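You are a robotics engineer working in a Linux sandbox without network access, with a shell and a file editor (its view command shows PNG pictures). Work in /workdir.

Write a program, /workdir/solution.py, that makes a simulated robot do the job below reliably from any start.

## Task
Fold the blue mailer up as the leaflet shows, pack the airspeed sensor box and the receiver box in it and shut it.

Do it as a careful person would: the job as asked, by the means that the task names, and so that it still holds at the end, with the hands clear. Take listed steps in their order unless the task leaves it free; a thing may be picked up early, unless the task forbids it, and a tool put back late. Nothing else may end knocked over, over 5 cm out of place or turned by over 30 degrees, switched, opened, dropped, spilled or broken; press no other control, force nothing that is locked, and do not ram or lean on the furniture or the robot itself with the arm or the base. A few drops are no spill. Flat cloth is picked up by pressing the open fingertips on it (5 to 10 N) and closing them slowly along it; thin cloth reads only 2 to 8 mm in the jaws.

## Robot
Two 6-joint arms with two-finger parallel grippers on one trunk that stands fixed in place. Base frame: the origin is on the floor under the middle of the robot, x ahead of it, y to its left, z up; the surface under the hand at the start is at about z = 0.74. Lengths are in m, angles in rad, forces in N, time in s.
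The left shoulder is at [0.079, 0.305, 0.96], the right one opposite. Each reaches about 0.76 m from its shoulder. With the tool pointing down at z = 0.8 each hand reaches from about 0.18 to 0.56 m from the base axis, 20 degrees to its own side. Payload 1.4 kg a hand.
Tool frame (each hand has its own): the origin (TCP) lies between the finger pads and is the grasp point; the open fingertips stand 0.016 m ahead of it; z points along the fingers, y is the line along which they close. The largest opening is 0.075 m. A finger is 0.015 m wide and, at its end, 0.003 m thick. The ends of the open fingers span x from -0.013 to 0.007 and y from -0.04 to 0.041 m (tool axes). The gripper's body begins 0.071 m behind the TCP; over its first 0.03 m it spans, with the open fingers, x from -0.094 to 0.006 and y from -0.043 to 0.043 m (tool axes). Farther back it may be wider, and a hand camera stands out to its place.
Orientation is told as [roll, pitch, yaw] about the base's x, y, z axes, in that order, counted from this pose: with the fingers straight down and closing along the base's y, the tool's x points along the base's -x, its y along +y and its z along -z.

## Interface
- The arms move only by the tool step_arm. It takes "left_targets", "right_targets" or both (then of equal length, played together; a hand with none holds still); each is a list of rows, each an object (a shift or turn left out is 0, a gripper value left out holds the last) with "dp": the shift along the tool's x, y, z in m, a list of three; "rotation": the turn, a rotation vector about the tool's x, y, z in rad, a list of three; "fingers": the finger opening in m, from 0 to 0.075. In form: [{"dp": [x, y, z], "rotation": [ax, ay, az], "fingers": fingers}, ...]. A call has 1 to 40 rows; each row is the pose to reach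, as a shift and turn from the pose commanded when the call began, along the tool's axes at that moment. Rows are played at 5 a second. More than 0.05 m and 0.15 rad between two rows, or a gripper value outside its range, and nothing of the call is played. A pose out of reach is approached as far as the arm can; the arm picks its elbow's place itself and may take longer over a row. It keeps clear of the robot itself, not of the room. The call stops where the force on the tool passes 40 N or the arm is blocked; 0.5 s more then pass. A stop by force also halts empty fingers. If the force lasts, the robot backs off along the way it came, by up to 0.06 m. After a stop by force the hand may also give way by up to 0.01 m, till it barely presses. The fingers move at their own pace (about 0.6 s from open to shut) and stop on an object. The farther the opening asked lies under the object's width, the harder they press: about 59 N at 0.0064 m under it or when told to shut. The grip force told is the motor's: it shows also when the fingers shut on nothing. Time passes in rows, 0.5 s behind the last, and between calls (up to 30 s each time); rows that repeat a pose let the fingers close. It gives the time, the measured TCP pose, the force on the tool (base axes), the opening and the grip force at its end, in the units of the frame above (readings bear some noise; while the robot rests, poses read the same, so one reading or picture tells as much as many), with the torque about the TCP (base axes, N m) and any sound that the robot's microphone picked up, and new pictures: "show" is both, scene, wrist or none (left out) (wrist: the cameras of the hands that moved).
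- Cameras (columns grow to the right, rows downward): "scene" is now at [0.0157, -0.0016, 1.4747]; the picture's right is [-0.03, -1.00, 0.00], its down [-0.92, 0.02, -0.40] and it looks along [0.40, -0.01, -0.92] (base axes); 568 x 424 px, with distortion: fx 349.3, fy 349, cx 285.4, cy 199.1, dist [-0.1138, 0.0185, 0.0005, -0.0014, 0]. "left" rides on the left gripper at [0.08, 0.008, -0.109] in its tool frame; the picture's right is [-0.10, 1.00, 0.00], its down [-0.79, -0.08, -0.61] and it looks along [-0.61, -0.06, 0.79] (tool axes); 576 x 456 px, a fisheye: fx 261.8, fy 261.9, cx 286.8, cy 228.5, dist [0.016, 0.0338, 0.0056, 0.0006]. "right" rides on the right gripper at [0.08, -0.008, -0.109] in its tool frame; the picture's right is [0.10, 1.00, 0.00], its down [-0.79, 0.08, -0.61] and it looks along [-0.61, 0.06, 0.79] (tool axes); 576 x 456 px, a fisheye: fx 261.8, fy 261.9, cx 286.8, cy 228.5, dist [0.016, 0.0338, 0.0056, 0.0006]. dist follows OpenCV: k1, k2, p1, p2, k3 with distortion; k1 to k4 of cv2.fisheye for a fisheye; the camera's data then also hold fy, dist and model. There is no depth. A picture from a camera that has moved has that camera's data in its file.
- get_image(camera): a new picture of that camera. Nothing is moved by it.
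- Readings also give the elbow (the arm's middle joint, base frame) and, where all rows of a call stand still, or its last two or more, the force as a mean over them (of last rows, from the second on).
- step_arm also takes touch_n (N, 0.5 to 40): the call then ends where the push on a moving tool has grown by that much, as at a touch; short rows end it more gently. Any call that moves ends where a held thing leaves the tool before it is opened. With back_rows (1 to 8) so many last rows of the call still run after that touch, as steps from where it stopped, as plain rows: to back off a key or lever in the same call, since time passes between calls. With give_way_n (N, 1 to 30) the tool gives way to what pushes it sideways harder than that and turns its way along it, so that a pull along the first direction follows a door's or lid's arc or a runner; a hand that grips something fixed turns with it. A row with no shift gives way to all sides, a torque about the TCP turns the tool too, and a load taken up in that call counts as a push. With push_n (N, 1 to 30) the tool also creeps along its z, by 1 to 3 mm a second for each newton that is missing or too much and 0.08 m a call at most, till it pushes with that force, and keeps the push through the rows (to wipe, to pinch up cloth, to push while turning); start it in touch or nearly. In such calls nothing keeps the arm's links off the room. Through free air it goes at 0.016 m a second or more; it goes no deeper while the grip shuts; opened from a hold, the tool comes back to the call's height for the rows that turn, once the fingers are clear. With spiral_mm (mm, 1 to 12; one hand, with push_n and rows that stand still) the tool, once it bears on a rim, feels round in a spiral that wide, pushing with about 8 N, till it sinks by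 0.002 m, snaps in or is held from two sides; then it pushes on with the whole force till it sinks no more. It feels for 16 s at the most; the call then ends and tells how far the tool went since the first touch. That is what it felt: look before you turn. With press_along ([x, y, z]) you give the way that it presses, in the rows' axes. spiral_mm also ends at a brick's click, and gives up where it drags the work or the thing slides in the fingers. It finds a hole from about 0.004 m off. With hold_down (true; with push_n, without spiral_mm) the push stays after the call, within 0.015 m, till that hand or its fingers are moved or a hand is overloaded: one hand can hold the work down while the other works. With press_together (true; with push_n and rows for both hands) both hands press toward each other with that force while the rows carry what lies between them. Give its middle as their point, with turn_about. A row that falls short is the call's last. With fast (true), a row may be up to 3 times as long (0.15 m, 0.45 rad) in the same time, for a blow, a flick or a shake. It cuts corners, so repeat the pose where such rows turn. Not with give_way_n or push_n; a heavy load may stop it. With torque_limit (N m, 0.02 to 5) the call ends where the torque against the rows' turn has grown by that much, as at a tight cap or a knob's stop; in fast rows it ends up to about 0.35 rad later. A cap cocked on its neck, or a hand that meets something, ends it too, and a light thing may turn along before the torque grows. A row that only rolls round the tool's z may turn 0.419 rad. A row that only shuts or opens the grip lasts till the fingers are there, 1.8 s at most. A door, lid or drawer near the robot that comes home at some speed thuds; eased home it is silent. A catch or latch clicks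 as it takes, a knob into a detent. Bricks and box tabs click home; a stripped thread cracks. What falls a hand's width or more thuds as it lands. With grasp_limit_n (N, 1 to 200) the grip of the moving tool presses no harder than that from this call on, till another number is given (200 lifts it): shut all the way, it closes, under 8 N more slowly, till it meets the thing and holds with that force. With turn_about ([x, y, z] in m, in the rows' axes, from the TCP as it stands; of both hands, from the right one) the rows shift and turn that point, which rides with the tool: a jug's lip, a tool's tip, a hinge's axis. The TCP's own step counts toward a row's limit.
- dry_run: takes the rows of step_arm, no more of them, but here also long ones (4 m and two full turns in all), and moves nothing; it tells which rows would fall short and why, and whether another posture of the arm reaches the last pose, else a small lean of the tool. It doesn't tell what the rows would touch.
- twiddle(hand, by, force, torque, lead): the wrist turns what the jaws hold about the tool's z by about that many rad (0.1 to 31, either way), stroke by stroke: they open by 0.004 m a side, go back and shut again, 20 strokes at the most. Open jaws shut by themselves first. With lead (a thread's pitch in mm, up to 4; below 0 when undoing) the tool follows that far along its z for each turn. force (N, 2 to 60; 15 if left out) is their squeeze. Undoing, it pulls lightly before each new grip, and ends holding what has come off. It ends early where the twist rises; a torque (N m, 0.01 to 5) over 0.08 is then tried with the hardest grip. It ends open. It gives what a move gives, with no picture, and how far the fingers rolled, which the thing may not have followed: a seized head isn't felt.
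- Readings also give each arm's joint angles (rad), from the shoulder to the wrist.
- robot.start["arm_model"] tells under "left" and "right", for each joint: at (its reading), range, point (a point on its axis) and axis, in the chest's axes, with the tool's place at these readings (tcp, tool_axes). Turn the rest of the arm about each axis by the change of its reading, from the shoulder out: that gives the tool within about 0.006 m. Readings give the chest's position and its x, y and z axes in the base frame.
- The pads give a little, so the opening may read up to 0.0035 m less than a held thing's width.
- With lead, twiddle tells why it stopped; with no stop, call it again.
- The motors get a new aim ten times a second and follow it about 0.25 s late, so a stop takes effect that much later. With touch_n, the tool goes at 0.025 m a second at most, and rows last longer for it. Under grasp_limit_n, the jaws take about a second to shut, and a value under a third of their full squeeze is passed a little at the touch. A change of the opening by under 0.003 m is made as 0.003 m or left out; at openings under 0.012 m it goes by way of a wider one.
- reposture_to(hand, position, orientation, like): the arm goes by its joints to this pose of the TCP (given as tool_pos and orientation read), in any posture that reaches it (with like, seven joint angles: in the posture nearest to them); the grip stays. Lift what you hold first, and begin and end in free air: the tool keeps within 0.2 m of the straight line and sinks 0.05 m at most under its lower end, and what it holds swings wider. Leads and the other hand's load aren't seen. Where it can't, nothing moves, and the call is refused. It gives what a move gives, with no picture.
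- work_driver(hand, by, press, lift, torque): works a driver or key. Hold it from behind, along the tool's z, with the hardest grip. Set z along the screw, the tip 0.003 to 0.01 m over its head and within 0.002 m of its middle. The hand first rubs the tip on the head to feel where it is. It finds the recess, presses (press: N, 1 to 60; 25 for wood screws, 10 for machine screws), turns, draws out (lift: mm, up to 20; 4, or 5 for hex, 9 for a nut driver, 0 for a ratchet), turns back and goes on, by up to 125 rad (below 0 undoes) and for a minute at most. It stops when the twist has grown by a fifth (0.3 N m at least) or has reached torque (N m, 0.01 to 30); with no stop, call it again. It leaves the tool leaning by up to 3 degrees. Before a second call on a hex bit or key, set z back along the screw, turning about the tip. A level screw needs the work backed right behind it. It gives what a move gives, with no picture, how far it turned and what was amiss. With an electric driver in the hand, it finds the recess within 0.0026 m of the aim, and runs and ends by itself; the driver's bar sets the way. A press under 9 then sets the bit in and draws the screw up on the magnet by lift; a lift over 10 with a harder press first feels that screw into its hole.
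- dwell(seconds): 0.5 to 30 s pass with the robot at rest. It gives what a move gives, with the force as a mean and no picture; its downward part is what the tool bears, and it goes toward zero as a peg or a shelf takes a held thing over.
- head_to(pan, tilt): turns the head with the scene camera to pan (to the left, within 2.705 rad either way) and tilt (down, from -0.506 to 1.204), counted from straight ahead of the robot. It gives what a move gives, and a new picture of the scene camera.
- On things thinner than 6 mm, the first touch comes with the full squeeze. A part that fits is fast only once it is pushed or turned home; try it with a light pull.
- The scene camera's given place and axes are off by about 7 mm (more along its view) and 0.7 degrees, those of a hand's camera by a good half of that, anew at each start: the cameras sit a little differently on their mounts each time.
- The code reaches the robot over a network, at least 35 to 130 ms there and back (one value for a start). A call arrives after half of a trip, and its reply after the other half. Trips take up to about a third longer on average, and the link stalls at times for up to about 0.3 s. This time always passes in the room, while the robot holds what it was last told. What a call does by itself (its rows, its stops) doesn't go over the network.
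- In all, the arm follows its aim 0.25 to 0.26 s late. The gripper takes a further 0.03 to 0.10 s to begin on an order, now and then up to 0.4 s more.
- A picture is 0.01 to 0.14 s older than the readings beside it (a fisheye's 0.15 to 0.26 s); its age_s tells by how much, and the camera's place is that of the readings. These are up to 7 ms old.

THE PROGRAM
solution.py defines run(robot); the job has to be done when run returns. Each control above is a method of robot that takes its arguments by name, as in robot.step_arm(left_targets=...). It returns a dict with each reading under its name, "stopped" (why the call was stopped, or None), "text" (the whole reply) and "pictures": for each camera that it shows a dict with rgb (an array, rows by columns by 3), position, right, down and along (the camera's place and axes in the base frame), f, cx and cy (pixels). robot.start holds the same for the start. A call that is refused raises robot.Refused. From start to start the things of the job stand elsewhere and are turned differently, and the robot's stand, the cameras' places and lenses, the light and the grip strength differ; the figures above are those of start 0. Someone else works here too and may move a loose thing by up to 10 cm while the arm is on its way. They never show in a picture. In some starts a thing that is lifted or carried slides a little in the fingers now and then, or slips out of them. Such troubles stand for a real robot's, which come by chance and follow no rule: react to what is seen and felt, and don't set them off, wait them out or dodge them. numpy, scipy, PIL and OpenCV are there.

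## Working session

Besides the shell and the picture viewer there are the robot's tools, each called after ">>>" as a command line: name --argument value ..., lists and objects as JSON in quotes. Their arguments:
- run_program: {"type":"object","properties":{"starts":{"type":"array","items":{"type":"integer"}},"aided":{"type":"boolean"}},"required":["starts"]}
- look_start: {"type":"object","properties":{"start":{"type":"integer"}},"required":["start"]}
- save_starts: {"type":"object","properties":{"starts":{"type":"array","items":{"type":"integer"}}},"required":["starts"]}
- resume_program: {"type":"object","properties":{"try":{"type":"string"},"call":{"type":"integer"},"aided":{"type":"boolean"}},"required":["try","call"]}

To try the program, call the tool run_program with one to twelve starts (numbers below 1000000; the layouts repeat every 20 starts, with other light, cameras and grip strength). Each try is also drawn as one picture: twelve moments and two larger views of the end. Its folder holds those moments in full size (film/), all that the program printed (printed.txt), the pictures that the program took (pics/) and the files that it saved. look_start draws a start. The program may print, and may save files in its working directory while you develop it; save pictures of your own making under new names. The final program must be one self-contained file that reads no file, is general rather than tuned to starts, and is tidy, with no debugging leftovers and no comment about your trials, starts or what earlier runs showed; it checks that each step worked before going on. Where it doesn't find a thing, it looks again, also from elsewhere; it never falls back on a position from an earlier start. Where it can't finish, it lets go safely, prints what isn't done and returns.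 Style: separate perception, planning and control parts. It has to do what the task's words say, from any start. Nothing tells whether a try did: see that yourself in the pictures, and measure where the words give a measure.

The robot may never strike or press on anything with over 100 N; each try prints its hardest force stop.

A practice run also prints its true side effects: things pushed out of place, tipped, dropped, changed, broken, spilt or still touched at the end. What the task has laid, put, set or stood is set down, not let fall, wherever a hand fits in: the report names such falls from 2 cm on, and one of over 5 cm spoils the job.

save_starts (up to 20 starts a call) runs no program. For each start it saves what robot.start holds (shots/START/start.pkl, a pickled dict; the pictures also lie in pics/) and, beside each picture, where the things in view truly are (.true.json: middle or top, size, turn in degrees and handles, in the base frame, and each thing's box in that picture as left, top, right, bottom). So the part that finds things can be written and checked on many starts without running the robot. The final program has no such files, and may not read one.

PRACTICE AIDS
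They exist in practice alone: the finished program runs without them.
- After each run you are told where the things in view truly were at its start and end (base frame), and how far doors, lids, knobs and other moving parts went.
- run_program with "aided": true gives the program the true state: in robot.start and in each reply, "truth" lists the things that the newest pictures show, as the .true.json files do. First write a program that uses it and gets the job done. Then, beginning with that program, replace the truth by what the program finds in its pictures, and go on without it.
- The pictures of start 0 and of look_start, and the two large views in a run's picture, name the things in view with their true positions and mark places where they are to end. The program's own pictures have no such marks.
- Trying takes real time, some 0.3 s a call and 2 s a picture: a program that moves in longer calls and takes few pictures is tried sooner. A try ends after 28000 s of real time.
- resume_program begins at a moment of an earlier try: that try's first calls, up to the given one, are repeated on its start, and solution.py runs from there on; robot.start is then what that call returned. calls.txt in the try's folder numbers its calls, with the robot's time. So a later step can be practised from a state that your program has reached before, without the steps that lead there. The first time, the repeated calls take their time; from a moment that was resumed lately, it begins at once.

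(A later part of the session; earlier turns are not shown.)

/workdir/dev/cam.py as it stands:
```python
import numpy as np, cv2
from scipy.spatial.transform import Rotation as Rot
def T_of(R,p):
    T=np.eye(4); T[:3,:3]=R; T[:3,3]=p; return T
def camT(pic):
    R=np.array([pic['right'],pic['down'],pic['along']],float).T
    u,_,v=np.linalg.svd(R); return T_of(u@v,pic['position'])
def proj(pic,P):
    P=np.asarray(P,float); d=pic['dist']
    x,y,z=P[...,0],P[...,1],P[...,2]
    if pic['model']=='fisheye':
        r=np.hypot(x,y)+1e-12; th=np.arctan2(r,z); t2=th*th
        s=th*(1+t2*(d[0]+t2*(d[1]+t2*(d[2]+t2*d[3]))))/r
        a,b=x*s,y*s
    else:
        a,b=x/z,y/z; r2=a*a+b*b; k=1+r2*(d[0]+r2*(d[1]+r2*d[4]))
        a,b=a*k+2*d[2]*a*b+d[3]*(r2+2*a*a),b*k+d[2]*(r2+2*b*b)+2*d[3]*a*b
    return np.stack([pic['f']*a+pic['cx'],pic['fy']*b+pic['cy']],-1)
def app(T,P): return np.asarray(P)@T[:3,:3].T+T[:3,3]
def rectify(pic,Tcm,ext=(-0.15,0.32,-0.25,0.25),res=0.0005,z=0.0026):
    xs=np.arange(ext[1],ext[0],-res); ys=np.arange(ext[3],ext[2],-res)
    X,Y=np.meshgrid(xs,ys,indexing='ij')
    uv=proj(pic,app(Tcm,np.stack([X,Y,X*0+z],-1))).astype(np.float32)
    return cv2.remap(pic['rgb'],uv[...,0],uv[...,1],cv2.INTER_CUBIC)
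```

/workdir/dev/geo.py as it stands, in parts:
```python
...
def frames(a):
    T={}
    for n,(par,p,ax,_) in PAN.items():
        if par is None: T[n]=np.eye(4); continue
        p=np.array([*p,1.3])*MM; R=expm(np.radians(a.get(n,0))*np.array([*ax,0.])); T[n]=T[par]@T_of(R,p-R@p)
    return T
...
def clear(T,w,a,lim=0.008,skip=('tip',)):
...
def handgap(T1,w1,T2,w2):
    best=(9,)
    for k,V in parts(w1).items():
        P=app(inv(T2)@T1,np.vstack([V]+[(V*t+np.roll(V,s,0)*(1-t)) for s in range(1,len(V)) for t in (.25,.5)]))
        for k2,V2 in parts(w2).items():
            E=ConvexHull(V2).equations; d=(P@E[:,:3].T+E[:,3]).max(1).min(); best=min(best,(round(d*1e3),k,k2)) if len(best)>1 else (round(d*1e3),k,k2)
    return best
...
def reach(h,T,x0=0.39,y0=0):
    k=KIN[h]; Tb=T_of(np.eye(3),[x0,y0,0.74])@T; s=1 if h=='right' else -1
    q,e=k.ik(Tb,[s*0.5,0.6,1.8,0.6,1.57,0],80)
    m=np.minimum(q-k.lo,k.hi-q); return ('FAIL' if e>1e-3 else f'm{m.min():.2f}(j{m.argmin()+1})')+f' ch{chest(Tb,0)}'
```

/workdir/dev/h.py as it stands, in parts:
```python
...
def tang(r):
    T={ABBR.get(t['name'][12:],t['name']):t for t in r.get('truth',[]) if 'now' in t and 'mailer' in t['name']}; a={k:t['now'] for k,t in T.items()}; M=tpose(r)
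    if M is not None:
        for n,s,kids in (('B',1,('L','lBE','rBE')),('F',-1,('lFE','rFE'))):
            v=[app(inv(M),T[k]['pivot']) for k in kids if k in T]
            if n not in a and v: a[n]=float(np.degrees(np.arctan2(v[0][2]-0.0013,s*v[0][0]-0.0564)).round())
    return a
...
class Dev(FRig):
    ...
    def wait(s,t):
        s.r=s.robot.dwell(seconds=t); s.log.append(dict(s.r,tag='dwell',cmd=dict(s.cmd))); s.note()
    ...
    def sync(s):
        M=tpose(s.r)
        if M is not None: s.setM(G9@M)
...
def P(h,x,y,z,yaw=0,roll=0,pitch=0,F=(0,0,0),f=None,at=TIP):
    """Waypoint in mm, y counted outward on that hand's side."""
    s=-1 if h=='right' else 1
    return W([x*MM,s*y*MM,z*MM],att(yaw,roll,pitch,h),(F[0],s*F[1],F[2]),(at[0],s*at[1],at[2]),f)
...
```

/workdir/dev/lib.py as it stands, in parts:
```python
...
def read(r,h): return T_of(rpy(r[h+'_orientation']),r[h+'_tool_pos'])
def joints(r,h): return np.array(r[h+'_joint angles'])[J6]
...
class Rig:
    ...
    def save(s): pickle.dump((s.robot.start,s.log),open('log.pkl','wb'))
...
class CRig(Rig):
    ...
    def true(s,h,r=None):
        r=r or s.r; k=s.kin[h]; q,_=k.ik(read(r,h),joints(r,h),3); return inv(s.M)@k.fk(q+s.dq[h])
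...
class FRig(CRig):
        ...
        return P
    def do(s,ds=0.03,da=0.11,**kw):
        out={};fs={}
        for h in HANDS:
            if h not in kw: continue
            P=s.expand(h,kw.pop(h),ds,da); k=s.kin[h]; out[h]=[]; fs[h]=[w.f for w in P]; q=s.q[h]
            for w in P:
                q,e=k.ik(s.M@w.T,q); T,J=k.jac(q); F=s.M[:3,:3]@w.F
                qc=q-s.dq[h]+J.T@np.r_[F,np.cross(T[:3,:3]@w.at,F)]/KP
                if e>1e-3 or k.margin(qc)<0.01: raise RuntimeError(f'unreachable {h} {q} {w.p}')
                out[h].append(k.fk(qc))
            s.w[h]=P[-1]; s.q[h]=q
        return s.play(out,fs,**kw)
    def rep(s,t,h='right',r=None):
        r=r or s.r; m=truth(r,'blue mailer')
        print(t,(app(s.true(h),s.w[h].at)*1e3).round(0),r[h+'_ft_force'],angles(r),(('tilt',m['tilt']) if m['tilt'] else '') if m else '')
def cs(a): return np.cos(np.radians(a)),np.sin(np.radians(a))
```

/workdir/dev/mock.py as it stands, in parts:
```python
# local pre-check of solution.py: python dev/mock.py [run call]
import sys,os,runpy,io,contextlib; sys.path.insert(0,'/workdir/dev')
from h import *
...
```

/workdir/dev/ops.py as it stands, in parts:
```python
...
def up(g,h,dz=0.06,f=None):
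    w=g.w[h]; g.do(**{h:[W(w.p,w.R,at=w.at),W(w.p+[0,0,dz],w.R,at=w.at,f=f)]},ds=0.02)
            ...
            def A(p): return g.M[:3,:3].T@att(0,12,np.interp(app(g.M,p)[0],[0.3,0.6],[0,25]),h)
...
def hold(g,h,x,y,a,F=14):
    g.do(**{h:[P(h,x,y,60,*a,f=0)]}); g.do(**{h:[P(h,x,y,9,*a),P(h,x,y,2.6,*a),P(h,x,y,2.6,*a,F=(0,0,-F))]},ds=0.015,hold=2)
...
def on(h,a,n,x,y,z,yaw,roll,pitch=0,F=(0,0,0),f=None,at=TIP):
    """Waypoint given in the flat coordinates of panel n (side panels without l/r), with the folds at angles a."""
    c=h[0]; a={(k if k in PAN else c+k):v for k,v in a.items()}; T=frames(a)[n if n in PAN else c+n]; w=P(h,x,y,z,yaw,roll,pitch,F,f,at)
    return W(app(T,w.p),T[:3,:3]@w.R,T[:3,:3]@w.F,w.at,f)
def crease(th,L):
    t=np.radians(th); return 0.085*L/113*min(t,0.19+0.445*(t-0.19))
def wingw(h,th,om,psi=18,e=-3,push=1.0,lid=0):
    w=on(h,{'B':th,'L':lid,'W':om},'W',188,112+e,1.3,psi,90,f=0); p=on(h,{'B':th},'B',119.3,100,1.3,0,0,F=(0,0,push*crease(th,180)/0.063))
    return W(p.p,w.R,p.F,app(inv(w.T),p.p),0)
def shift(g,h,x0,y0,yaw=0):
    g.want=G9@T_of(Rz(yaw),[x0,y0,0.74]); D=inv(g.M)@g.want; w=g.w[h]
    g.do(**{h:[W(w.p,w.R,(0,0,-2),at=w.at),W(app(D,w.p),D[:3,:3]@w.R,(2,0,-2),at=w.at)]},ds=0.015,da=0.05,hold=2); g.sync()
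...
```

```bash
cd /workdir; cat >> dev/ops.py <<'E'
def pry2(g,h,Q,L,top,F=12,step=8,upf=1.5,down=4):
    g.do(**{h:[Q(12,30,0,0)]},hold=0); g.do(**{h:[Q(12,12,0,0),Q(9,4,0,0)]},hold=0)
    g.do(**{h:[Q(8,0,0,-2),Q(8,0,0,-3),Q(0,0,4,-3),Q(0,0,6,-down),Q(0,0,F,-down),Q(0,0,F,-down)]},hold=0)
    u=(Q(1,0,0,0).p-Q(0,0,0,0).p)*1e3; e=(app(g.true(h),g.w[h].at)-g.w[h].p)*1e3; d0=e@u; z0=e[2]
    ws=[]
    for a in np.linspace(0,top,int(top*L/57/step)+2)[1:]:
        c,s=cs(a); ws.append(Q(d0+L*c-L,z0+L*s,F*c,upf-0.6*F*s))
    g.do(**{h:ws},ds=0.03,hold=0,df=20)
    g.rep(f'F{F} step{step} lift {d0:.1f} {z0:.1f}',h,only=('F','rW','lW','rI','lI','rO','lO','rP','lP'))
    d,z=d0+L*c-L,z0+L*s
    g.do(**{h:[Q(d+4,z,0,0),Q(16,z,0,0),Q(16,z+25,0,0)]},hold=0)
E
sed -i 's/def do(s,ds=0.03,da=0.11,\*\*kw):/def do(s,ds=0.03,da=0.11,df=3,**kw):/; s/P=s.expand(h,kw.pop(h),ds,da);/P=s.expand(h,kw.pop(h),ds,da,df);/' dev/lib.py
cat > solution.py <<'E'
import sys; sys.path.insert(0,'/workdir/dev')
from ops import *
def run(robot):
    g=Dev(robot,'044',45); h='right'
    try:
        g.do(right=[P(h,-120,40,80,90,-8,5,f=0.05)])
        hold(g,'left',24,0,(90,-6,25),F=22); g.rep('held'); g.sync()
        for F,roll,pitch,step in ((12,-5,0,8),(12,-5,0,16),(16,-5,0,8)):
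            Q=lambda d,z,a,b:P(h,-119.5-d,24,z,90,roll,pitch,F=(a,0,b),at=(0,-0.025,0.012),f=0.05)
            pry2(g,h,Q,63,36,F,step); g.rep('off'); 
            if tang(g.r).get('F',0)>6: break
            g.sync()
    finally: g.save()
E
python dev/mock.py 2>&1 | tail -5
```

```text
WARN call 15 chest (51, 'right') hands (-10, 'body', 'root-')
WARN call 16 chest (51, 'right') hands (-16, 'motor', 'motor')
WARN call 17 chest (99,) hands (4, 'motor', 'root+')
WARN call 18 chest (41, 'right') hands (-12, 'motor', 'body')
mock ok 18 calls 155 s
```

>>> resume_program --try "044_start9" --call 45 --aided true

```text
start 9: the program crashed; ended at 126 s after 2 calls; force stops 0; side effects: none; picture: runs/047_start9/film.png
truly, at the start (base frame, m): blue mailer middle [0.315, -0.036, 0.741], turned -68.0 degrees; airspeed sensor box middle [0.467, 0.218, 0.749], turned -48.0 degrees; blue mailer inside top [0.319, -0.035, 0.743], turned -68.0 degrees; receiver box middle [0.572, -0.236, 0.749], turned -75.0 degrees; carbon tube middle [0.367, 0.462, 0.759], turned 0.0 degrees; spruce stringer middle [0.367, 0.422, 0.758], turned 0.0 degrees; leading edge strip middle [0.367, 0.375, 0.765], turned 0.0 degrees; battery pack middle [0.357, -0.465, 0.75], turned -86.0 degrees; strip holder middle [0.367, 0.38, 0.75], turned -90.0 degrees; trailing edge strip middle [0.367, 0.312, 0.76], turned 0.0 degrees; clamp bar middle [0.337, -0.615, 0.746], turned -90.0 degrees; autopilot middle [0.462, -0.465, 0.748], turned -180.0 degrees; satellite antenna middle [0.552, -0.465, 0.773], turned -90.0 degrees; peg strip middle [0.337, -0.765, 0.749], turned -90.0 degrees; blue mailer right inner wall middle [0.387, -0.217, 0.741], turned to 0.0 degrees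 (shut 90.0, open 0.0); antenna holder middle [0.552, -0.465, 0.75], turned -90.0 degrees
truly, at the end (base frame, m): blue mailer middle [0.37, -0.01, 0.742], turned -88.0 degrees; airspeed sensor box middle [0.467, 0.218, 0.749], turned -48.0 degrees; blue mailer inside top [0.374, -0.01, 0.743], turned -88.0 degrees; receiver box middle [0.577, -0.218, 0.749], turned -75.0 degrees; blue mailer back wall middle [0.432, -0.007, 0.773], turned to 79.3 degrees (shut 90.0, open 0.0); blue mailer lid middle [0.447, -0.006, 0.858], turned to 1.1 degrees (shut 90.0, open 0.0); blue mailer front wall middle [0.282, -0.013, 0.742], turned to 1.2 degrees (shut 90.0, open 0.0); blue mailer left lid wing middle [0.443, 0.099, 0.858], turned to 0.1 degrees (shut 90.0, open 0.0); blue mailer left back ear middle [0.428, 0.108, 0.771], turned to -1.2 degrees (shut 90.0, open 0.0); blue mailer right front ear middle [0.288, -0.128, 0.743], turned to 1.3 degrees (shut 90.0, open 0.0); blue mailer left outer wall middle [0.365, 0.115, 0.742], turned to -0.0 degrees (shut 90.0, open 0.0); blue mailer tuck flap middle [0.461, -0.006, 0.939], turned to 0.0 degrees (shut 90.0, open 0.0); blue mailer right lid wing middle [0.452, -0.112, 0.858], turned to -0.9 degrees (shut 90.0, open 0.0); blue mailer right back ear middle [0.438, -0.122, 0.771], turned to -1.2 degrees (shut 90.0, open 0.0); blue mailer left wall top middle [0.363, 0.15, 0.742], turned to -0.1 degrees (shut 90.0, open 0.0); blue mailer left front ear middle [0.279, 0.101, 0.742], turned to 0.6 degrees (shut 90.0, open 0.0)
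truly, parts that move: blue mailer right inner wall turns from 90 (shut) to 0 (open) degrees: 0 at the start, 0 to 0 on the way, 0 at the end; blue mailer left lid wing turns from 90 (shut) to 0 (open) degrees: 0.1 at the start, 0.1 to 0.1 on the way, 0.1 at the end; blue mailer lid turns from 90 (shut) to 0 (open) degrees: 1.1 at the start, 1.1 to 1.1 on the way, 1.1 at the end; blue mailer left back ear turns from 90 (shut) to 0 (open) degrees: -1.2 at the start, -1.2 to -1.2 on the way, -1.2 at the end; blue mailer back wall turns from 90 (shut) to 0 (open) degrees: 79.3 at the start, 79.3 to 79.3 on the way, 79.3 at the end; blue mailer right front ear turns from 90 (shut) to 0 (open) degrees: 1.3 at the start, 1.3 to 1.3 on the way, 1.3 at the end; blue mailer left outer wall turns from 90 (shut) to 0 (open) degrees: -0 at the start, -0 to -0 on the way, -0 at the end; blue mailer left wall top turns from 90 (shut) to 0 (open) degrees: -0.1 at the start, -0.1 to -0.1 on the way, -0.1 at the end
!! 2  None ['left hand out of reach, approached as far as the arm can: row 3 (row 3: the arm would meet the other arm; short by 0.017 m and 0.052 rad)']
Traceback (most recent call last):
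  File "solution.py", line 7, in run
    hold(g,'left',24,0,(90,-6,25),F=22); g.rep('held'); g.sync()
    ~~~~^^^^^^^^^^^^^^^^^^^^^^^^^^^^^^^
  File "/workdir/dev/ops.py", line 22, in hold
    g.do(**{h:[P(h,x,y,60,*a,f=0)]}); g.do(**{h:[P(h,x,y,9,*a),P(h,x,y,2.6,*a),P(h,x,y,2.6,*a,F=(0,0,-F))]},ds=0.015,hold=2)
    ~~~~^^^^^^^^^^^^^^^^^^^^^^^^^^^^
  File "/workdir/dev/h.py", line 39, in do
    r=super().do(**kw); s.note(); return r
  File "/workdir/dev/lib.py", line 152, in do
    return s.play(out,fs,**kw)
           ~~~~~~^^^^^^^^^^^^^
  File "/workdir/dev/lib.py", line 72, in play
    raise RuntimeError('stopped')
RuntimeError: stopped
```

```bash
cd /workdir; cat runs/041_start9/solution.py | tail -n +4; cat runs/043_start9/solution.py | tail -n +4; cat runs/044_start9/solution.py | tail -n +4
```

```text
    g=Dev(robot); h='right'
    try:
        g.do(left=[P('left',60,200,170,0,12,10,f=0)],right=[P(h,120,200,170,0,12,10,f=0)])
        drag(g,0.27,0.0,-6)
        g.do(right=[P(h,150,150,80,0,5,0,f=0.075)])
        hold(g,'left',170,50,(90,-12,25),F=18)
        Q=lambda d,z,a,b:P(h,186,136+d,z,0,5,0,F=(0,-a,b),at=LOW,f=0.075)
        pry(g,h,Q,54,38)
        up(g,'left'); hold(g,'left',0,50,(90,-8,33)); g.rep('held'); g.sync()
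        w=0.024; lo=(0,w/2,0.012); psi=18; e=-3
        R=lambda om,y,z,tau,**k:on(h,{'W':om},'W',188,y+e,z,psi,90-tau,**k)
        def S(y,z,F=0): a=R(42,0,0,0,at=lo,f=w); a.p=P(h,188,y+e,z).p; a.F=np.array([0,0,F]); return a
        g.do(right=[S(150,50),S(148,8)],show='wrist'); g.rep('pre')
        g.do(right=[S(144,2,-1),S(124,2,-1)],ds=0.01); g.rep('in')
        g.do(right=[R(32,124,-1,6,at=lo),R(32,112,-1,2,at=lo)],ds=0.008,show='wrist'); g.rep('up')
        g.do(right=[R(32,112,7,0,f=0.014),R(32,112,1.3,0,f=0)],ds=0.004,hold=4,show='wrist'); g.rep('grip'); print(g.r['right_gripper_width'],g.r['right_finger_force'])
        G=lambda th,om:on(h,{'B':th,'W':om},'W',188,112+e,1.3,psi,90,f=0)
        for a,b in (((10,28),(22,25)),((34,22),(45,20)),((60,17),(75,15))):
            g.do(right=[G(*a),G(*b)],show='scene'); g.rep(str(b))
    finally: g.save()
    g=Dev(robot,'041',28); h='right'
    try:
        g.do(right=[wingw(h,75,15,push=0)]); up(g,'left',0.07); g.rep('free')
        g.do(left=[P('left',0,190,70,90,0,15),P('left',100,200,70,0,15,0)])
        shift(g,h,0.385,0.0); g.rep('moved'); print(inv(G9)@g.M[:,3])
        hold(g,'left',0,185,(0,15,0)); g.rep('held'); g.sync()
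        g.do(right=[wingw(h,80,13)]); g.rep('80')
        g.do(right=[wingw(h,100,5),wingw(h,120,-3)]); g.rep('120')
        g.do(right=[wingw(h,130,-6),wingw(h,141,-8,push=1.2)],show='both'); g.rep('140')
        for i in range(2): g.wait(10); g.rep('hold')
        g.do(right=[wingw(h,120,-14,push=0.5),wingw(h,100,-14,push=0.2),wingw(h,85,0,push=0)]); g.rep('85')
        g.do(right=[W(g.w[h].p,g.w[h].R,at=g.w[h].at,f=0.04)],hold=3,show='both'); g.rep('open')
        w=g.w[h]; g.do(right=[W(w.p-0.045*w.R[:,2],w.R,at=w.at)],show='both'); g.rep('out')
        g.wait(10); g.rep('rest')
    finally: g.save()
    g=Dev(robot,'043',39); h='right'
    try:
        g.do(right=[wingw(h,120,-5,push=0.5),wingw(h,100,-5,push=0.2),wingw(h,85,-3,push=0)]); g.rep('85')
        g.do(right=[W(g.w[h].p,g.w[h].R,at=g.w[h].at,f=0.04)],hold=3); g.rep('open')
        w=g.w[h]; g.do(right=[W(w.p-0.045*w.R[:,2],w.R,at=w.at)]); g.rep('out')
        g.do(right=[P(h,20,200,130,0,40,0),P(h,-20,180,120,60,0,15),P(h,-100,100,100,90,-5,10,f=0.075)],show='both'); g.rep('rest'); g.sync()
        up(g,'left',0.08); g.do(left=[P('left',-10,190,90,90,-10,35),P('left',10,58,90,90,-10,35)]); hold(g,'left',18,58,(90,-10,35),F=18); g.rep('held'); g.sync()
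        Q=lambda d,z,a,b:P(h,-119.5-d,68,z,90,-5,6,F=(a,0,b),at=(0.003,-0.0375,0.012),f=0.075)
        d,z=touch(g,h,Q); g.rep(f'touch {d:.1f} {z:.1f}')
        F=lambda *a,**k:frontw(h,*a,y=68,e=-d,**k)
        g.do(right=[F(th,63,8,-5,6+th/5,0.075,up=2) for th in (7,14,22,30,38)],hold=0); g.rep('38')
        g.do(right=[F(50,62,6,-6,16,0.075,up=1),F(62,61,3,-6,20,0.07),F(80,54,0,-8,26,0.05)],hold=0); g.rep('80')
        g.do(right=[F(100,50,0,-10,32,0.04),F(120,50,0,-12,35,0.03)]); g.rep('120')
        g.do(right=[F(140,50,0,-12,35,0.03,push=1.2)],show='both'); g.rep('140')
        g.wait(20); g.rep('hold')
        g.do(right=[F(110,50,0,-12,35,0.03,push=0.3),F(80,50,0,-12,35,0.03,push=0),F(65,58,0,-12,35,0.03,push=0)]); up(g,h); g.wait(5); g.rep('rest')
    finally: g.save()
```

```bash
cd /workdir; cat >> dev/ops.py <<'E'
def moved(T,w): return W(app(T,w.p),T[:3,:3]@w.R,T[:3,:3]@w.F,w.at,w.f)
def tiltw(h,phi,th,om): return moved(inv(frames({'F':phi})['F']),wingw(h,th,om,push=0))
E
cat > /tmp/t.py <<'E'
import sys; sys.path.insert(0,'/workdir/dev')
from ops import *
for a in ((90,-10,25),(90,-12,35),(0,25,0),(45,15,20),(0,25,-10)):
  hd=P('left',-84,45,2.6,*a,f=0); print(a,reach('left',hd.T,0.38))
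  for phi,th,om in ((0,75,15),(30,55,12),(60,35,10)):
    T=inv(frames({'F':phi})['F']); w=tiltw('right',phi,th,om)
    print('  ',phi,reach('right',w.T,0.38),(w.p*1e3).round(),'|',clear(inv(T)@hd.T,0,{'F':phi,'B':th},lim=0.015),handgap(w.T,0,hd.T,0))
E
python /tmp/t.py
```

```text
(90, -10, 25) m0.68(j3) ch59
   0 m0.42(j5) ch219 [  73. -100.   62.] | fin+/F:7 fin-/F:7 (128, 'fin+', 'body')
   30 m0.40(j5) ch199 [  47. -100.  120.] | fin+/F:7 fin-/F:7 (111, 'root+', 'fin+')
   60 m0.41(j5) ch151 [  -5. -100.  162.] | fin+/F:7 fin-/F:7 (84, 'tip+', 'fin+')
(90, -12, 35) m0.53(j3) ch53
   0 m0.42(j5) ch219 [  73. -100.   62.] | fin-/F:5 fin+/F:6 (129, 'fin+', 'body')
   30 m0.40(j5) ch199 [  47. -100.  120.] | fin-/F:5 fin+/F:6 (121, 'tip+', 'body')
   60 m0.41(j5) ch151 [  -5. -100.  162.] | fin-/F:5 fin+/F:6 (122, 'tip+', 'fin-')
(0, 25, 0) m0.89(j3) ch14
   0 m0.42(j5) ch219 [  73. -100.   62.] | fin+/F:8 fin-/F:8 fin-/base:11 fin+/base:12 (149, 'tip+', 'body')
   30 m0.40(j5) ch199 [  47. -100.  120.] | fin+/F:8 fin-/F:8 root+/lO:9 root+/base:10 body/lO:11 (174, 'tip+', 'body')
   60 m0.41(j5) ch151 [  -5. -100.  162.] | root+/table:-33 root-/table:-28 body/table:-27 body/base:-16 body/lO:-16 (181, 'tip+', 'fin-')
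(45, 15, 20) m0.85(j3) ch25
   0 m0.42(j5) ch219 [  73. -100.   62.] | fin+/F:6 fin-/F:6 (131, 'body', 'fin+')
   30 m0.40(j5) ch199 [  47. -100.  120.] | fin+/F:6 fin-/F:6 (107, 'fin+', 'fin+')
   60 m0.41(j5) ch151 [  -5. -100.  162.] | body/B:-7 body/table:-6 body/base:-4 root+/base:-2 root+/B:-1 (80, 'tip+', 'fin-')
(0, 25, -10) m1.07(j5) ch38
   0 m0.42(j5) ch219 [  73. -100.   62.] | fin+/F:5 fin-/F:6 fin+/base:8 fin-/base:8 (149, 'tip+', 'body')
   30 m0.40(j5) ch199 [  47. -100.  120.] | root+/table:-6 root+/base:-5 root+/lO:-3 body/lO:-2 body/table:-2 (169, 'tip+', 'fin-')
   60 m0.41(j5) ch151 [  -5. -100.  162.] | root+/table:-51 body/table:-46 root-/table:-46 motor/lBE:-28 motor/lW:-23 (178, 'tip+', 'fin-')
```

```bash
cd /workdir; cat > solution.py <<'E'
import sys; sys.path.insert(0,'/workdir/dev')
from ops import *
def run(robot):
    g=Dev(robot,'041',28); h='right'
    try:
        g.do(right=[wingw(h,75,15,push=0)]); up(g,'left',0.07)
        g.do(left=[P('left',0,60,80,90,-8,25)])
        shift(g,h,0.39,0.0); g.rep('moved')
        hold(g,'left',-84,45,(90,-10,25),F=14); g.rep('held'); g.sync()
        g.do(right=[tiltw(h,*a) for a in ((0,75,15),(15,65,14),(30,55,12))]); g.rep('30')
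        g.do(right=[tiltw(h,*a) for a in ((45,45,11),(62,35,10))],show='scene'); g.rep('60')
        g.do(right=[tiltw(h,*a) for a in ((45,45,11),(30,55,12),(25,60,13))]); g.rep('25')
        up(g,'left',0.07)
        g.do(right=[tiltw(h,*a) for a in ((12,68,14),(0,75,15))]); g.rep('0'); g.sync()
        g.do(left=[P('left',-60,170,100,90,0,15),P('left',0,200,70,0,15,0)])
        hold(g,'left',0,185,(0,15,0)); g.rep('held'); g.sync()
        g.do(right=[wingw(h,80,13),wingw(h,100,5),wingw(h,120,-3),wingw(h,130,-5),wingw(h,141,-5,push=1.2)]); g.rep('140')
        g.wait(20)
        g.do(right=[wingw(h,120,-5,push=0.5),wingw(h,100,-5,push=0.2),wingw(h,85,-3,push=0)])
        g.do(right=[W(g.w[h].p,g.w[h].R,at=g.w[h].at,f=0.04)],hold=3)
        w=g.w[h]; g.do(right=[W(w.p-0.045*w.R[:,2],w.R,at=w.at)])
        g.do(right=[P(h,20,200,130,0,40,0),P(h,-20,180,120,60,0,15),P(h,-110,100,100,90,-5,15,f=0.05)]); g.rep('rest'); g.sync()
        up(g,'left',0.08); g.do(left=[P('left',-10,190,90,90,-10,35),P('left',10,58,90,90,-10,35)]); hold(g,'left',18,58,(90,-10,35),F=18); g.rep('held'); g.sync()
    finally: g.save()
E
python dev/mock.py 2>&1 | tail -5
```

```text
mock ok 24 calls 137 s
```

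>>> resume_program --try "041_start9" --call 28 --aided true

```text
start 9: the program ran to its end; ended at 140 s after 24 calls; force stops 0; side effects: spares is still touched; picture: runs/048_start9/film.png
truly, at the start (base frame, m): blue mailer middle [0.315, -0.036, 0.741], turned -68.0 degrees; airspeed sensor box middle [0.467, 0.218, 0.749], turned -48.0 degrees; blue mailer inside top [0.319, -0.035, 0.743], turned -68.0 degrees; receiver box middle [0.572, -0.236, 0.749], turned -75.0 degrees; carbon tube middle [0.367, 0.462, 0.759], turned 0.0 degrees; spruce stringer middle [0.367, 0.422, 0.758], turned 0.0 degrees; leading edge strip middle [0.367, 0.375, 0.765], turned 0.0 degrees; battery pack middle [0.357, -0.465, 0.75], turned -86.0 degrees; strip holder middle [0.367, 0.38, 0.75], turned -90.0 degrees; trailing edge strip middle [0.367, 0.312, 0.76], turned 0.0 degrees; clamp bar middle [0.337, -0.615, 0.746], turned -90.0 degrees; autopilot middle [0.462, -0.465, 0.748], turned -180.0 degrees; satellite antenna middle [0.552, -0.465, 0.773], turned -90.0 degrees; peg strip middle [0.337, -0.765, 0.749], turned -90.0 degrees; blue mailer right inner wall middle [0.387, -0.217, 0.741], turned to 0.0 degrees (shut 90.0, open 0.0); antenna holder middle [0.552, -0.465, 0.75], turned -90.0 degrees
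truly, at the end (base frame, m): blue mailer middle [0.368, -0.007, 0.741], turned -90.0 degrees; airspeed sensor box middle [0.467, 0.218, 0.749], turned -48.0 degrees; blue mailer inside top [0.372, -0.007, 0.743], turned -90.0 degrees; receiver box middle [0.577, -0.218, 0.749], turned -75.0 degrees; blue mailer left outer wall middle [0.367, 0.118, 0.742], turned to 0.0 degrees (shut 90.0, open 0.0); blue mailer left back ear middle [0.43, 0.108, 0.771], turned to -1.2 degrees (shut 90.0, open 0.0); blue mailer back wall middle [0.43, -0.007, 0.773], turned to 79.3 degrees (shut 90.0, open 0.0); blue mailer left wall top middle [0.367, 0.153, 0.742], turned to -0.1 degrees (shut 90.0, open 0.0); blue mailer right front ear middle [0.285, -0.122, 0.755], turned to -0.0 degrees (shut 90.0, open 0.0); blue mailer left front ear middle [0.284, 0.108, 0.755], turned to 0.1 degrees (shut 90.0, open 0.0); blue mailer front wall middle [0.283, -0.007, 0.756], turned to 26.8 degrees (shut 90.0, open 0.0); blue mailer left lid wing middle [0.445, 0.098, 0.858], turned to 0.1 degrees (shut 90.0, open 0.0); blue mailer lid middle [0.445, -0.007, 0.858], turned to 0.9 degrees (shut 90.0, open 0.0); blue mailer left inner wall middle [0.367, 0.187, 0.742], turned to 0.1 degrees (shut 90.0, open 0.0); blue mailer right outer wall middle [0.368, -0.132, 0.742], turned to 0.1 degrees (shut 90.0, open 0.0); blue mailer right wall top middle [0.368, -0.167, 0.742], turned to -0.0 degrees (shut 90.0, open 0.0)
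truly, parts that move: blue mailer right inner wall turns from 90 (shut) to 0 (open) degrees: 0 at the start, 0 to 0 on the way, -0 at the end; blue mailer right lid wing turns from 90 (shut) to 0 (open) degrees: 15.9 at the start, -4.8 to 18.5 on the way, 1.8 at the end; blue mailer left outer wall turns from 90 (shut) to 0 (open) degrees: 0.2 at the start, -3.7 to 2.4 on the way, 0 at the end; blue mailer left back ear turns from 90 (shut) to 0 (open) degrees: 0.1 at the start, -3.7 to 0.4 on the way, -1.2 at the end; blue mailer back wall turns from 90 (shut) to 0 (open) degrees: 68.7 at the start, 38.6 to 79.4 on the way, 79.3 at the end; blue mailer left wall top turns from 90 (shut) to 0 (open) degrees: -0 at the start, -0.1 to 1.7 on the way, -0.1 at the end; blue mailer left front ear turns from 90 (shut) to 0 (open) degrees: 0.2 at the start, 0 to 0.3 on the way, 0.1 at the end; blue mailer right back ear turns from 90 (shut) to 0 (open) degrees: 0.1 at the start, -3.7 to 0.1 on the way, -1.2 at the end
32 moved err [ 2.  -5.1 -4.1] B=62 F=1.3 L=12 lFE=0.3 lO=0.3 rW=18 box 0,-0,0.0 tilt1
34 held err [ 2.1 -5.2 -4.1] B=62 F=1.4 L=12 lFE=0.3 lO=0.3 rW=18 box 0,-0,-0.2 tilt1
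35 30 err [ 1.6  0.2 -5.6] B=55 F=28 L=2.0 lBE=0.4 lFE=0.3 lO=2.4 rW=13 box -7,-1,0.1 tilt28
36 60 err [ 0.6 -1.1 -6.4] B=39 F=59 L=-1.1 lBE=0.4 lO=2.3 rW=10 box -28,-1,-0.2 tilt59
37 25 err [ 1.1 -1.4  1.5] B=52 F=28 L=6.1 lBE=0.4 lO=2.3 rW=13 box -6,-1,0.3 tilt28
39 0 err [-0.2  1.   2.6] B=62 F=27 L=9.2 lBE=0.4 lO=0.7 rO=1.1 rW=14 box -6,1,-1.0 tilt4
42 held err [-3.6 -0.3  0.9] B=68 F=35 L=9.2 lBE=0.4 lI=2.6 lO=-3.7 lP=1.7 rO=0.8 rW=14 box -3,-0,-0.9 tilt1
43 140 err [-6.4  0.7  2.4] B=135 F=30 L=4.7 lBE=-1.2 lI=1.0 lO=-2.2 lP=0.6 rBE=-1.8 rO=0.6 rW=-4.8 box -1,0,-0.3 tilt1
48 rest err [-2.9 -0.7 -1.3] B=79 F=27 lBE=-1.2 box -1,0,-0.0
52 held err [-2.9 -0.6 -1.2] B=79 F=27 L=0.9 lBE=-1.2 box -0,-0,-0.0
```

```bash
cd /workdir; cat >> dev/ops.py <<'E'
def edgew(h,th,y=55,roll=-8,pitch=32,gap=0,push=1.0,strut=1.0):
    """Shut fingers against the front wall's edge, 13 mm above their end."""
    p=on(h,{'F':th},'F',-119.5,y,0,0,0,F=(strut*push,0,push*crease(th,180)/0.063))
    return W(p.p-[(4+gap)*MM,0,0],att(90,roll,pitch,h),p.F,(0,0,-0.002),0)
def facew(h,th,y=55,r=50,roll=-10,pitch=36,push=1.0):
    p=on(h,{'F':th},'F',-56.4-r,y,-2,0,0,F=(0,0,push*crease(th,180)/(r*MM)))
    return W(p.p,att(90,roll,pitch,h),p.F,(0.003,0,0.012),0)
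E
cat > solution.py <<'E'
import sys; sys.path.insert(0,'/workdir/dev')
from ops import *
def run(robot):
    g=Dev(robot,'048',52); h='right'
    try:
        a=edgew(h,27,gap=12,push=0); b=W(a.p+[0,0,0.04],a.R,at=a.at,f=0)
        g.do(right=[b,a]); g.rep('pre')
        g.do(right=[edgew(h,th) for th in (27,40,55)]); g.rep('55')
        g.do(right=[edgew(h,70),facew(h,90),facew(h,110)]); g.rep('110')
        g.do(right=[facew(h,125),facew(h,141,push=1.3)],show='both'); g.rep('140')
        g.wait(20); g.rep('hold')
        g.do(right=[facew(h,120,push=0.4),facew(h,95,push=0.2),facew(h,65,push=0)]); up(g,h); g.wait(5); g.rep('rest')
    finally: g.save()
E
python dev/mock.py 2>&1 | tail -5
```

```text
mock ok 8 calls 174 s
```

>>> resume_program --try "048_start9" --call 52 --aided true

```text
start 9: the program ran to its end; ended at 176 s after 8 calls; force stops 0; side effects: spares is still touched; picture: runs/049_start9/film.png
truly, at the start (base frame, m): blue mailer middle [0.315, -0.036, 0.741], turned -68.0 degrees; airspeed sensor box middle [0.467, 0.218, 0.749], turned -48.0 degrees; blue mailer inside top [0.319, -0.035, 0.743], turned -68.0 degrees; receiver box middle [0.572, -0.236, 0.749], turned -75.0 degrees; carbon tube middle [0.367, 0.462, 0.759], turned 0.0 degrees; spruce stringer middle [0.367, 0.422, 0.758], turned 0.0 degrees; leading edge strip middle [0.367, 0.375, 0.765], turned 0.0 degrees; battery pack middle [0.357, -0.465, 0.75], turned -86.0 degrees; strip holder middle [0.367, 0.38, 0.75], turned -90.0 degrees; trailing edge strip middle [0.367, 0.312, 0.76], turned 0.0 degrees; clamp bar middle [0.337, -0.615, 0.746], turned -90.0 degrees; autopilot middle [0.462, -0.465, 0.748], turned -180.0 degrees; satellite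 antenna middle [0.552, -0.465, 0.773], turned -90.0 degrees; peg strip middle [0.337, -0.765, 0.749], turned -90.0 degrees; blue mailer right inner wall middle [0.387, -0.217, 0.741], turned to 0.0 degrees (shut 90.0, open 0.0); antenna holder middle [0.552, -0.465, 0.75], turned -90.0 degrees
truly, at the end (base frame, m): blue mailer middle [0.411, -0.006, 0.741], turned -66.0 degrees; blue mailer inside top [0.414, -0.004, 0.743], turned -66.0 degrees; receiver box middle [0.577, -0.218, 0.749], turned -75.0 degrees; blue mailer left outer wall middle [0.36, 0.108, 0.742], turned to 0.0 degrees (shut 90.0, open 0.0); blue mailer left back ear middle [0.423, 0.125, 0.771], turned to -1.2 degrees (shut 90.0, open 0.0); blue mailer back wall middle [0.469, 0.02, 0.772], turned to 76.1 degrees (shut 90.0, open 0.0); blue mailer left wall top middle [0.346, 0.14, 0.742], turned to -0.1 degrees (shut 90.0, open 0.0); blue mailer left front ear middle [0.288, 0.065, 0.755], turned to 0.1 degrees (shut 90.0, open 0.0); blue mailer front wall middle [0.334, -0.04, 0.756], turned to 26.9 degrees (shut 90.0, open 0.0); blue mailer left lid wing middle [0.445, 0.124, 0.856], turned to 0.1 degrees (shut 90.0, open 0.0); blue mailer left inner wall middle [0.332, 0.171, 0.742], turned to 0.1 degrees (shut 90.0, open 0.0); blue mailer lid middle [0.488, 0.028, 0.856], turned to 0.6 degrees (shut 90.0, open 0.0); blue mailer right front ear middle [0.381, -0.145, 0.755], turned to -0.0 degrees (shut 90.0, open 0.0); blue mailer right back ear middle [0.516, -0.085, 0.771], turned to -1.2 degrees (shut 90.0, open 0.0); blue mailer right outer wall middle [0.462, -0.12, 0.742], turned to 0.0 degrees (shut 90.0, open 0.0); blue mailer tuck flap middle [0.505, 0.036, 0.937], turned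 to 0.0 degrees (shut 90.0, open 0.0)
truly, parts that move: blue mailer right inner wall turns from 90 (shut) to 0 (open) degrees: 0 at the start, 0 to 0 on the way, -0 at the end; blue mailer right lid wing turns from 90 (shut) to 0 (open) degrees: 15.9 at the start, -4.8 to 18.5 on the way, 1.8 at the end; blue mailer left outer wall turns from 90 (shut) to 0 (open) degrees: 0.2 at the start, -3.7 to 2.4 on the way, 0 at the end; blue mailer left back ear turns from 90 (shut) to 0 (open) degrees: 0.1 at the start, -3.7 to 0.4 on the way, -1.2 at the end; blue mailer back wall turns from 90 (shut) to 0 (open) degrees: 68.7 at the start, 38.6 to 79.4 on the way, 76.1 at the end; blue mailer left wall top turns from 90 (shut) to 0 (open) degrees: -0 at the start, -0.1 to 1.7 on the way, -0.1 at the end; blue mailer left front ear turns from 90 (shut) to 0 (open) degrees: 0.2 at the start, 0 to 0.3 on the way, 0.1 at the end; blue mailer right back ear turns from 90 (shut) to 0 (open) degrees: 0.1 at the start, -3.7 to 0.1 on the way, -1.2 at the end
53 pre err [0.  0.2 1.4] B=79 F=27 L=0.9 lBE=-1.2 box 0,0,0.0
54 55 err [-8.5 -2.7 -4.6] B=79 F=42 L=0.9 lBE=-1.2 box 3,-1,1.3
55 110 err [-17.9  -9.6  -4.2] B=77 F=52 L=0.7 lBE=-1.2 box 27,-4,15.9
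56 140 err [-37.1 -22.5 -18.5] B=76 F=23 L=0.6 lBE=-1.2 rBE=-1.2 box 41,0,23.0
57 hold err [-34.5 -23.5 -18.4] B=76 F=23 L=0.6 lBE=-1.2 rBE=-1.2 box 43,1,23.9
60 rest err [-0.4 -1.9 -3.1] B=76 F=27 L=0.6 lBE=-1.2 rBE=-1.2 box 43,1,23.9
```

```bash
cd /workdir; ls runs/049_start9/film runs/049_start9/pics | head -40; python - <<'E'
import cv2,glob,numpy as np
fs=sorted(glob.glob('/workdir/runs/049_start9/film/*.png'))
print(len(fs),cv2.imread(fs[0]).shape)
E
```

```text
runs/049_start9/film:
00_59s.png
01_65s.png
02_77s.png
03_82s.png
04_88s.png
05_94s.png
06_128s.png
07_136s.png
08_143s.png
09_146s.png
10_176s.png
11_176s.png

runs/049_start9/pics:
079_right.json
079_right.png
079_scene.json
079_scene.png
12 (400, 640, 3)
```

```bash
cd /workdir; python - <<'E'
import cv2,glob,numpy as np
fs=sorted(glob.glob('/workdir/runs/049_start9/film/*.png'))[7:10]
cv2.imwrite('tmp/a.png',np.hstack([cv2.imread(f) for f in fs]))
E
```

```text
(no output)
```

View /workdir/tmp/a.png

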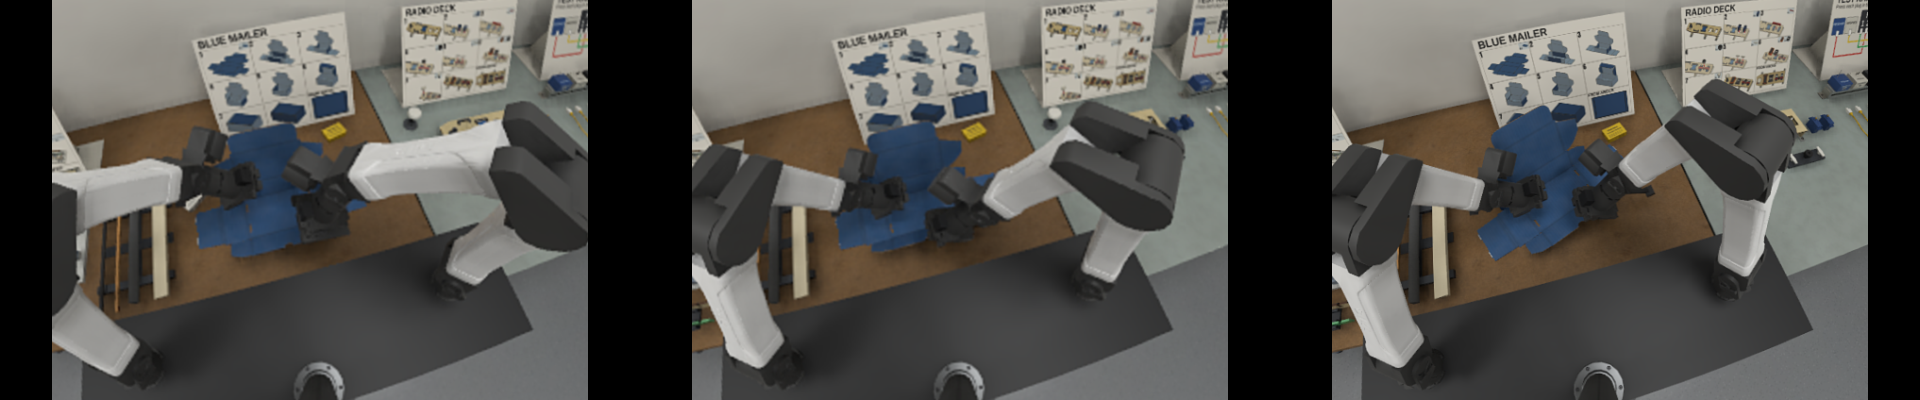

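```bash
cd /workdir; cat > /tmp/t.py <<'E'
import sys; sys.path.insert(0,'/workdir/dev')
from ops import *
st,log=pickle.load(open('/workdir/runs/004_start9/log.pkl','rb'))
for h in HANDS:
    k=KIN[h]; prev=None; E=[];D=[];Q=[]
    for r in log:
        if r['tag']=='pic': continue
        q,_=k.ik(read(r,h),joints(r,h),4); qc,_=k.ik(r['cmd'][h],q)
        if prev is not None and np.abs(qc-prev).max()>0.01: E.append(q-qc); D.append(qc-prev); Q.append(q)
        prev=qc
    E=np.degrees(E);D=np.degrees(D);Q=np.array(Q)
    print(h,len(E))
    for j in range(6):
        m=np.abs(D[:,j])>2; A=np.c_[np.ones(m.sum()),np.sign(D[m,j])]; c=np.linalg.lstsq(A,E[m,j],rcond=None)[0]
        print('  j',j+1,'n',m.sum(),'off,fric',c.round(2),'res',(E[m,j]-A@c).std().round(2),'raw',E[:,j].std().round(2))
E
python /tmp/t.py
```

```text
left 23
  j 1 n 19 off,fric [-0.09 -0.02] res 0.12 raw 0.14
  j 2 n 22 off,fric [ 0.11 -0.23] res 0.28 raw 0.36
  j 3 n 23 off,fric [-0.05 -0.08] res 0.45 raw 0.45
  j 4 n 22 off,fric [-0.03 -0.19] res 0.33 raw 0.37
  j 5 n 22 off,fric [-0.01 -0.16] res 0.12 raw 0.2
  j 6 n 22 off,fric [-0.09 -0.12] res 0.16 raw 0.2
right 22
  j 1 n 19 off,fric [-0.01 -0.08] res 0.24 raw 0.23
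  j 2 n 20 off,fric [-0.09 -0.36] res 0.24 raw 0.43
  j 3 n 22 off,fric [ 0.17 -0.22] res 0.4 raw 0.45
  j 4 n 22 off,fric [-0.02 -0.16] res 0.33 raw 0.36
  j 5 n 20 off,fric [ 0.04 -0.12] res 0.14 raw 0.18
  j 6 n 21 off,fric [-0.1  -0.14] res 0.23 raw 0.27
```

```bash
cd /workdir; cat > dev/wr.py <<'E'
import sys; sys.path.insert(0,'/workdir/dev')
from ops import *
st,log=pickle.load(open(glob.glob(f'/workdir/runs/{sys.argv[1]}*')[0]+'/log.pkl','rb'))
for i,r in enumerate(log):
    o=f'{i+1} '
    for h in HANDS:
        k=KIN[h]; q,_=k.ik(read(r,h),joints(r,h),4); qc,_=k.ik(r['cmd'][h],q); T,J=k.jac(q); tau=KP*(qc-q)
        F=np.linalg.lstsq(J[:3].T,tau,rcond=None)[0]
        o+=f"{h[0]} F{F.round(1)} res{(tau-J[:3].T@F).round(1)} ft{r[h+'_ft_force']} | "
    print(o)
E
python dev/wr.py 049
```

```text
1 l F[  0.1  -0.9 -18.6] res[ 0.1 -0.   0.1 -0.1  0.2 -0. ] ft[-2.0, 1.4, 19.0] | r F[ 1.   0.5 -2.5] res[-0.1  0.   0.  -0.  -0.2  0. ] ft[0.6, 0.3, 0.8] | 
2 l F[  0.3  -1.1 -18.8] res[ 0.1 -0.   0.   0.   0.2 -0. ] ft[0.0, 0.3, 18.2] | r F[ 3.5 -0.3  0.6] res[-0.1  0.1 -0.2  0.3 -0.2 -0. ] ft[-1.5, -0.5, -1.7] | 
3 l F[ -0.4  -0.3 -17. ] res[ 0.   0.  -0.1  0.2  0.1 -0. ] ft[-0.1, 0.2, 17.6] | r F[ 10.1   6.2 -11. ] res[-0.2  0.3 -0.7  1.  -0.3  0.3] ft[-4.7, -1.3, 1.7] | 
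4 l F[ -0.7  -1.  -17.3] res[ 0.   0.  -0.1  0.2  0.  -0. ] ft[1.0, 1.8, 17.5] | r F[ 7.9  5.3 -6.5] res[ 0.1  0.1 -0.3  0.4  0.2  0.2] ft[-6.5, -1.9, 1.8] | 
5 l F[ -1.1  -0.9 -16.9] res[ 0.   0.  -0.1  0.2  0.  -0. ] ft[0.8, 1.7, 17.6] | r F[ 7.7  5.5 -6.6] res[ 0.1  0.1 -0.3  0.5  0.2  0.2] ft[-5.2, -3.0, 2.8] | 
6 l F[ -0.9  -1.1 -17. ] res[ 0.   0.  -0.1  0.2  0.1 -0. ] ft[0.0, 1.0, 18.4] | r F[ 0.4  0.8 -0.7] res[ 0.  0. -0.  0.  0.  0.] ft[0.5, 1.2, -0.8] | 
7 l F[ -0.9  -1.1 -17. ] res[ 0.   0.  -0.1  0.2  0.1 -0. ] ft[0.5, 0.6, 17.4] | r F[-0.1  0.9  1.2] res[ 0.1  0.1 -0.3  0.3  0.1  0. ] ft[0.1, -0.3, -0.8] | 
8 l F[ -0.9  -1.2 -17.1] res[ 0.   0.  -0.1  0.2  0.1 -0. ] ft[0.2, 0.6, 18.1] | r F[-0.3  0.6  1.5] res[ 0.1  0.1 -0.2  0.3  0.2  0.1] ft[0.4, 0.1, 0.2] | 
```

```bash
cd /workdir; cat >> dev/ops.py <<'E'
def edgew(h,th,y=55,roll=-10,pitch=32,e=(0,0,0),push=1.0,strut=1.0,up=1.5):
    """Shut fingers against the front wall's edge, 15 mm above their end."""
    p=on(h,{'F':th},'F',-119.5,y,0,0,0,F=(strut*push,0,push*crease(th,180)/0.063))
    return W(p.p+np.array(e)*MM-[4.5*MM,0,0],att(90,roll,pitch,h),p.F+[0,0,up],(0,0,-0.005),0)
def err(g,h): return (app(g.true(h),g.w[h].at)-g.w[h].p)*1e3
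E
cat > solution.py <<'E'
import sys; sys.path.insert(0,'/workdir/dev')
from ops import *
def run(robot):
    g=Dev(robot,'048',52); h='right'
    try:
        print(err(g,'left'))
        a=edgew(h,27,e=(-12,0,0),push=0,up=0); b=W(a.p+[0,0,0.04],a.R,at=a.at,f=0)
        g.do(right=[b,a]); g.rep('pre')
        a=edgew(h,27,push=0,up=0); a.F=np.array([2.5,0,0]); g.do(right=[a]); g.rep('touch'); e=err(g,h)*[1,0,1]
        g.do(right=[edgew(h,th,e=e) for th in (34,44,55)]); g.rep('55')
        g.do(right=[edgew(h,th,e=e) for th in (68,82)]); g.rep('82')
        g.do(right=[facew(h,95),facew(h,110)]); g.rep('110')
        g.do(right=[facew(h,125),facew(h,141,push=1.3)],show='both'); g.rep('140')
        g.wait(20); g.rep('hold')
        g.do(right=[facew(h,120,push=0.4),facew(h,95,push=0.2),facew(h,65,push=0)]); up(g,h); g.wait(5); g.rep('rest')
    finally: g.save()
E
python dev/mock.py 2>&1 | tail -5
```

```text
mock ok 10 calls 176 s
```

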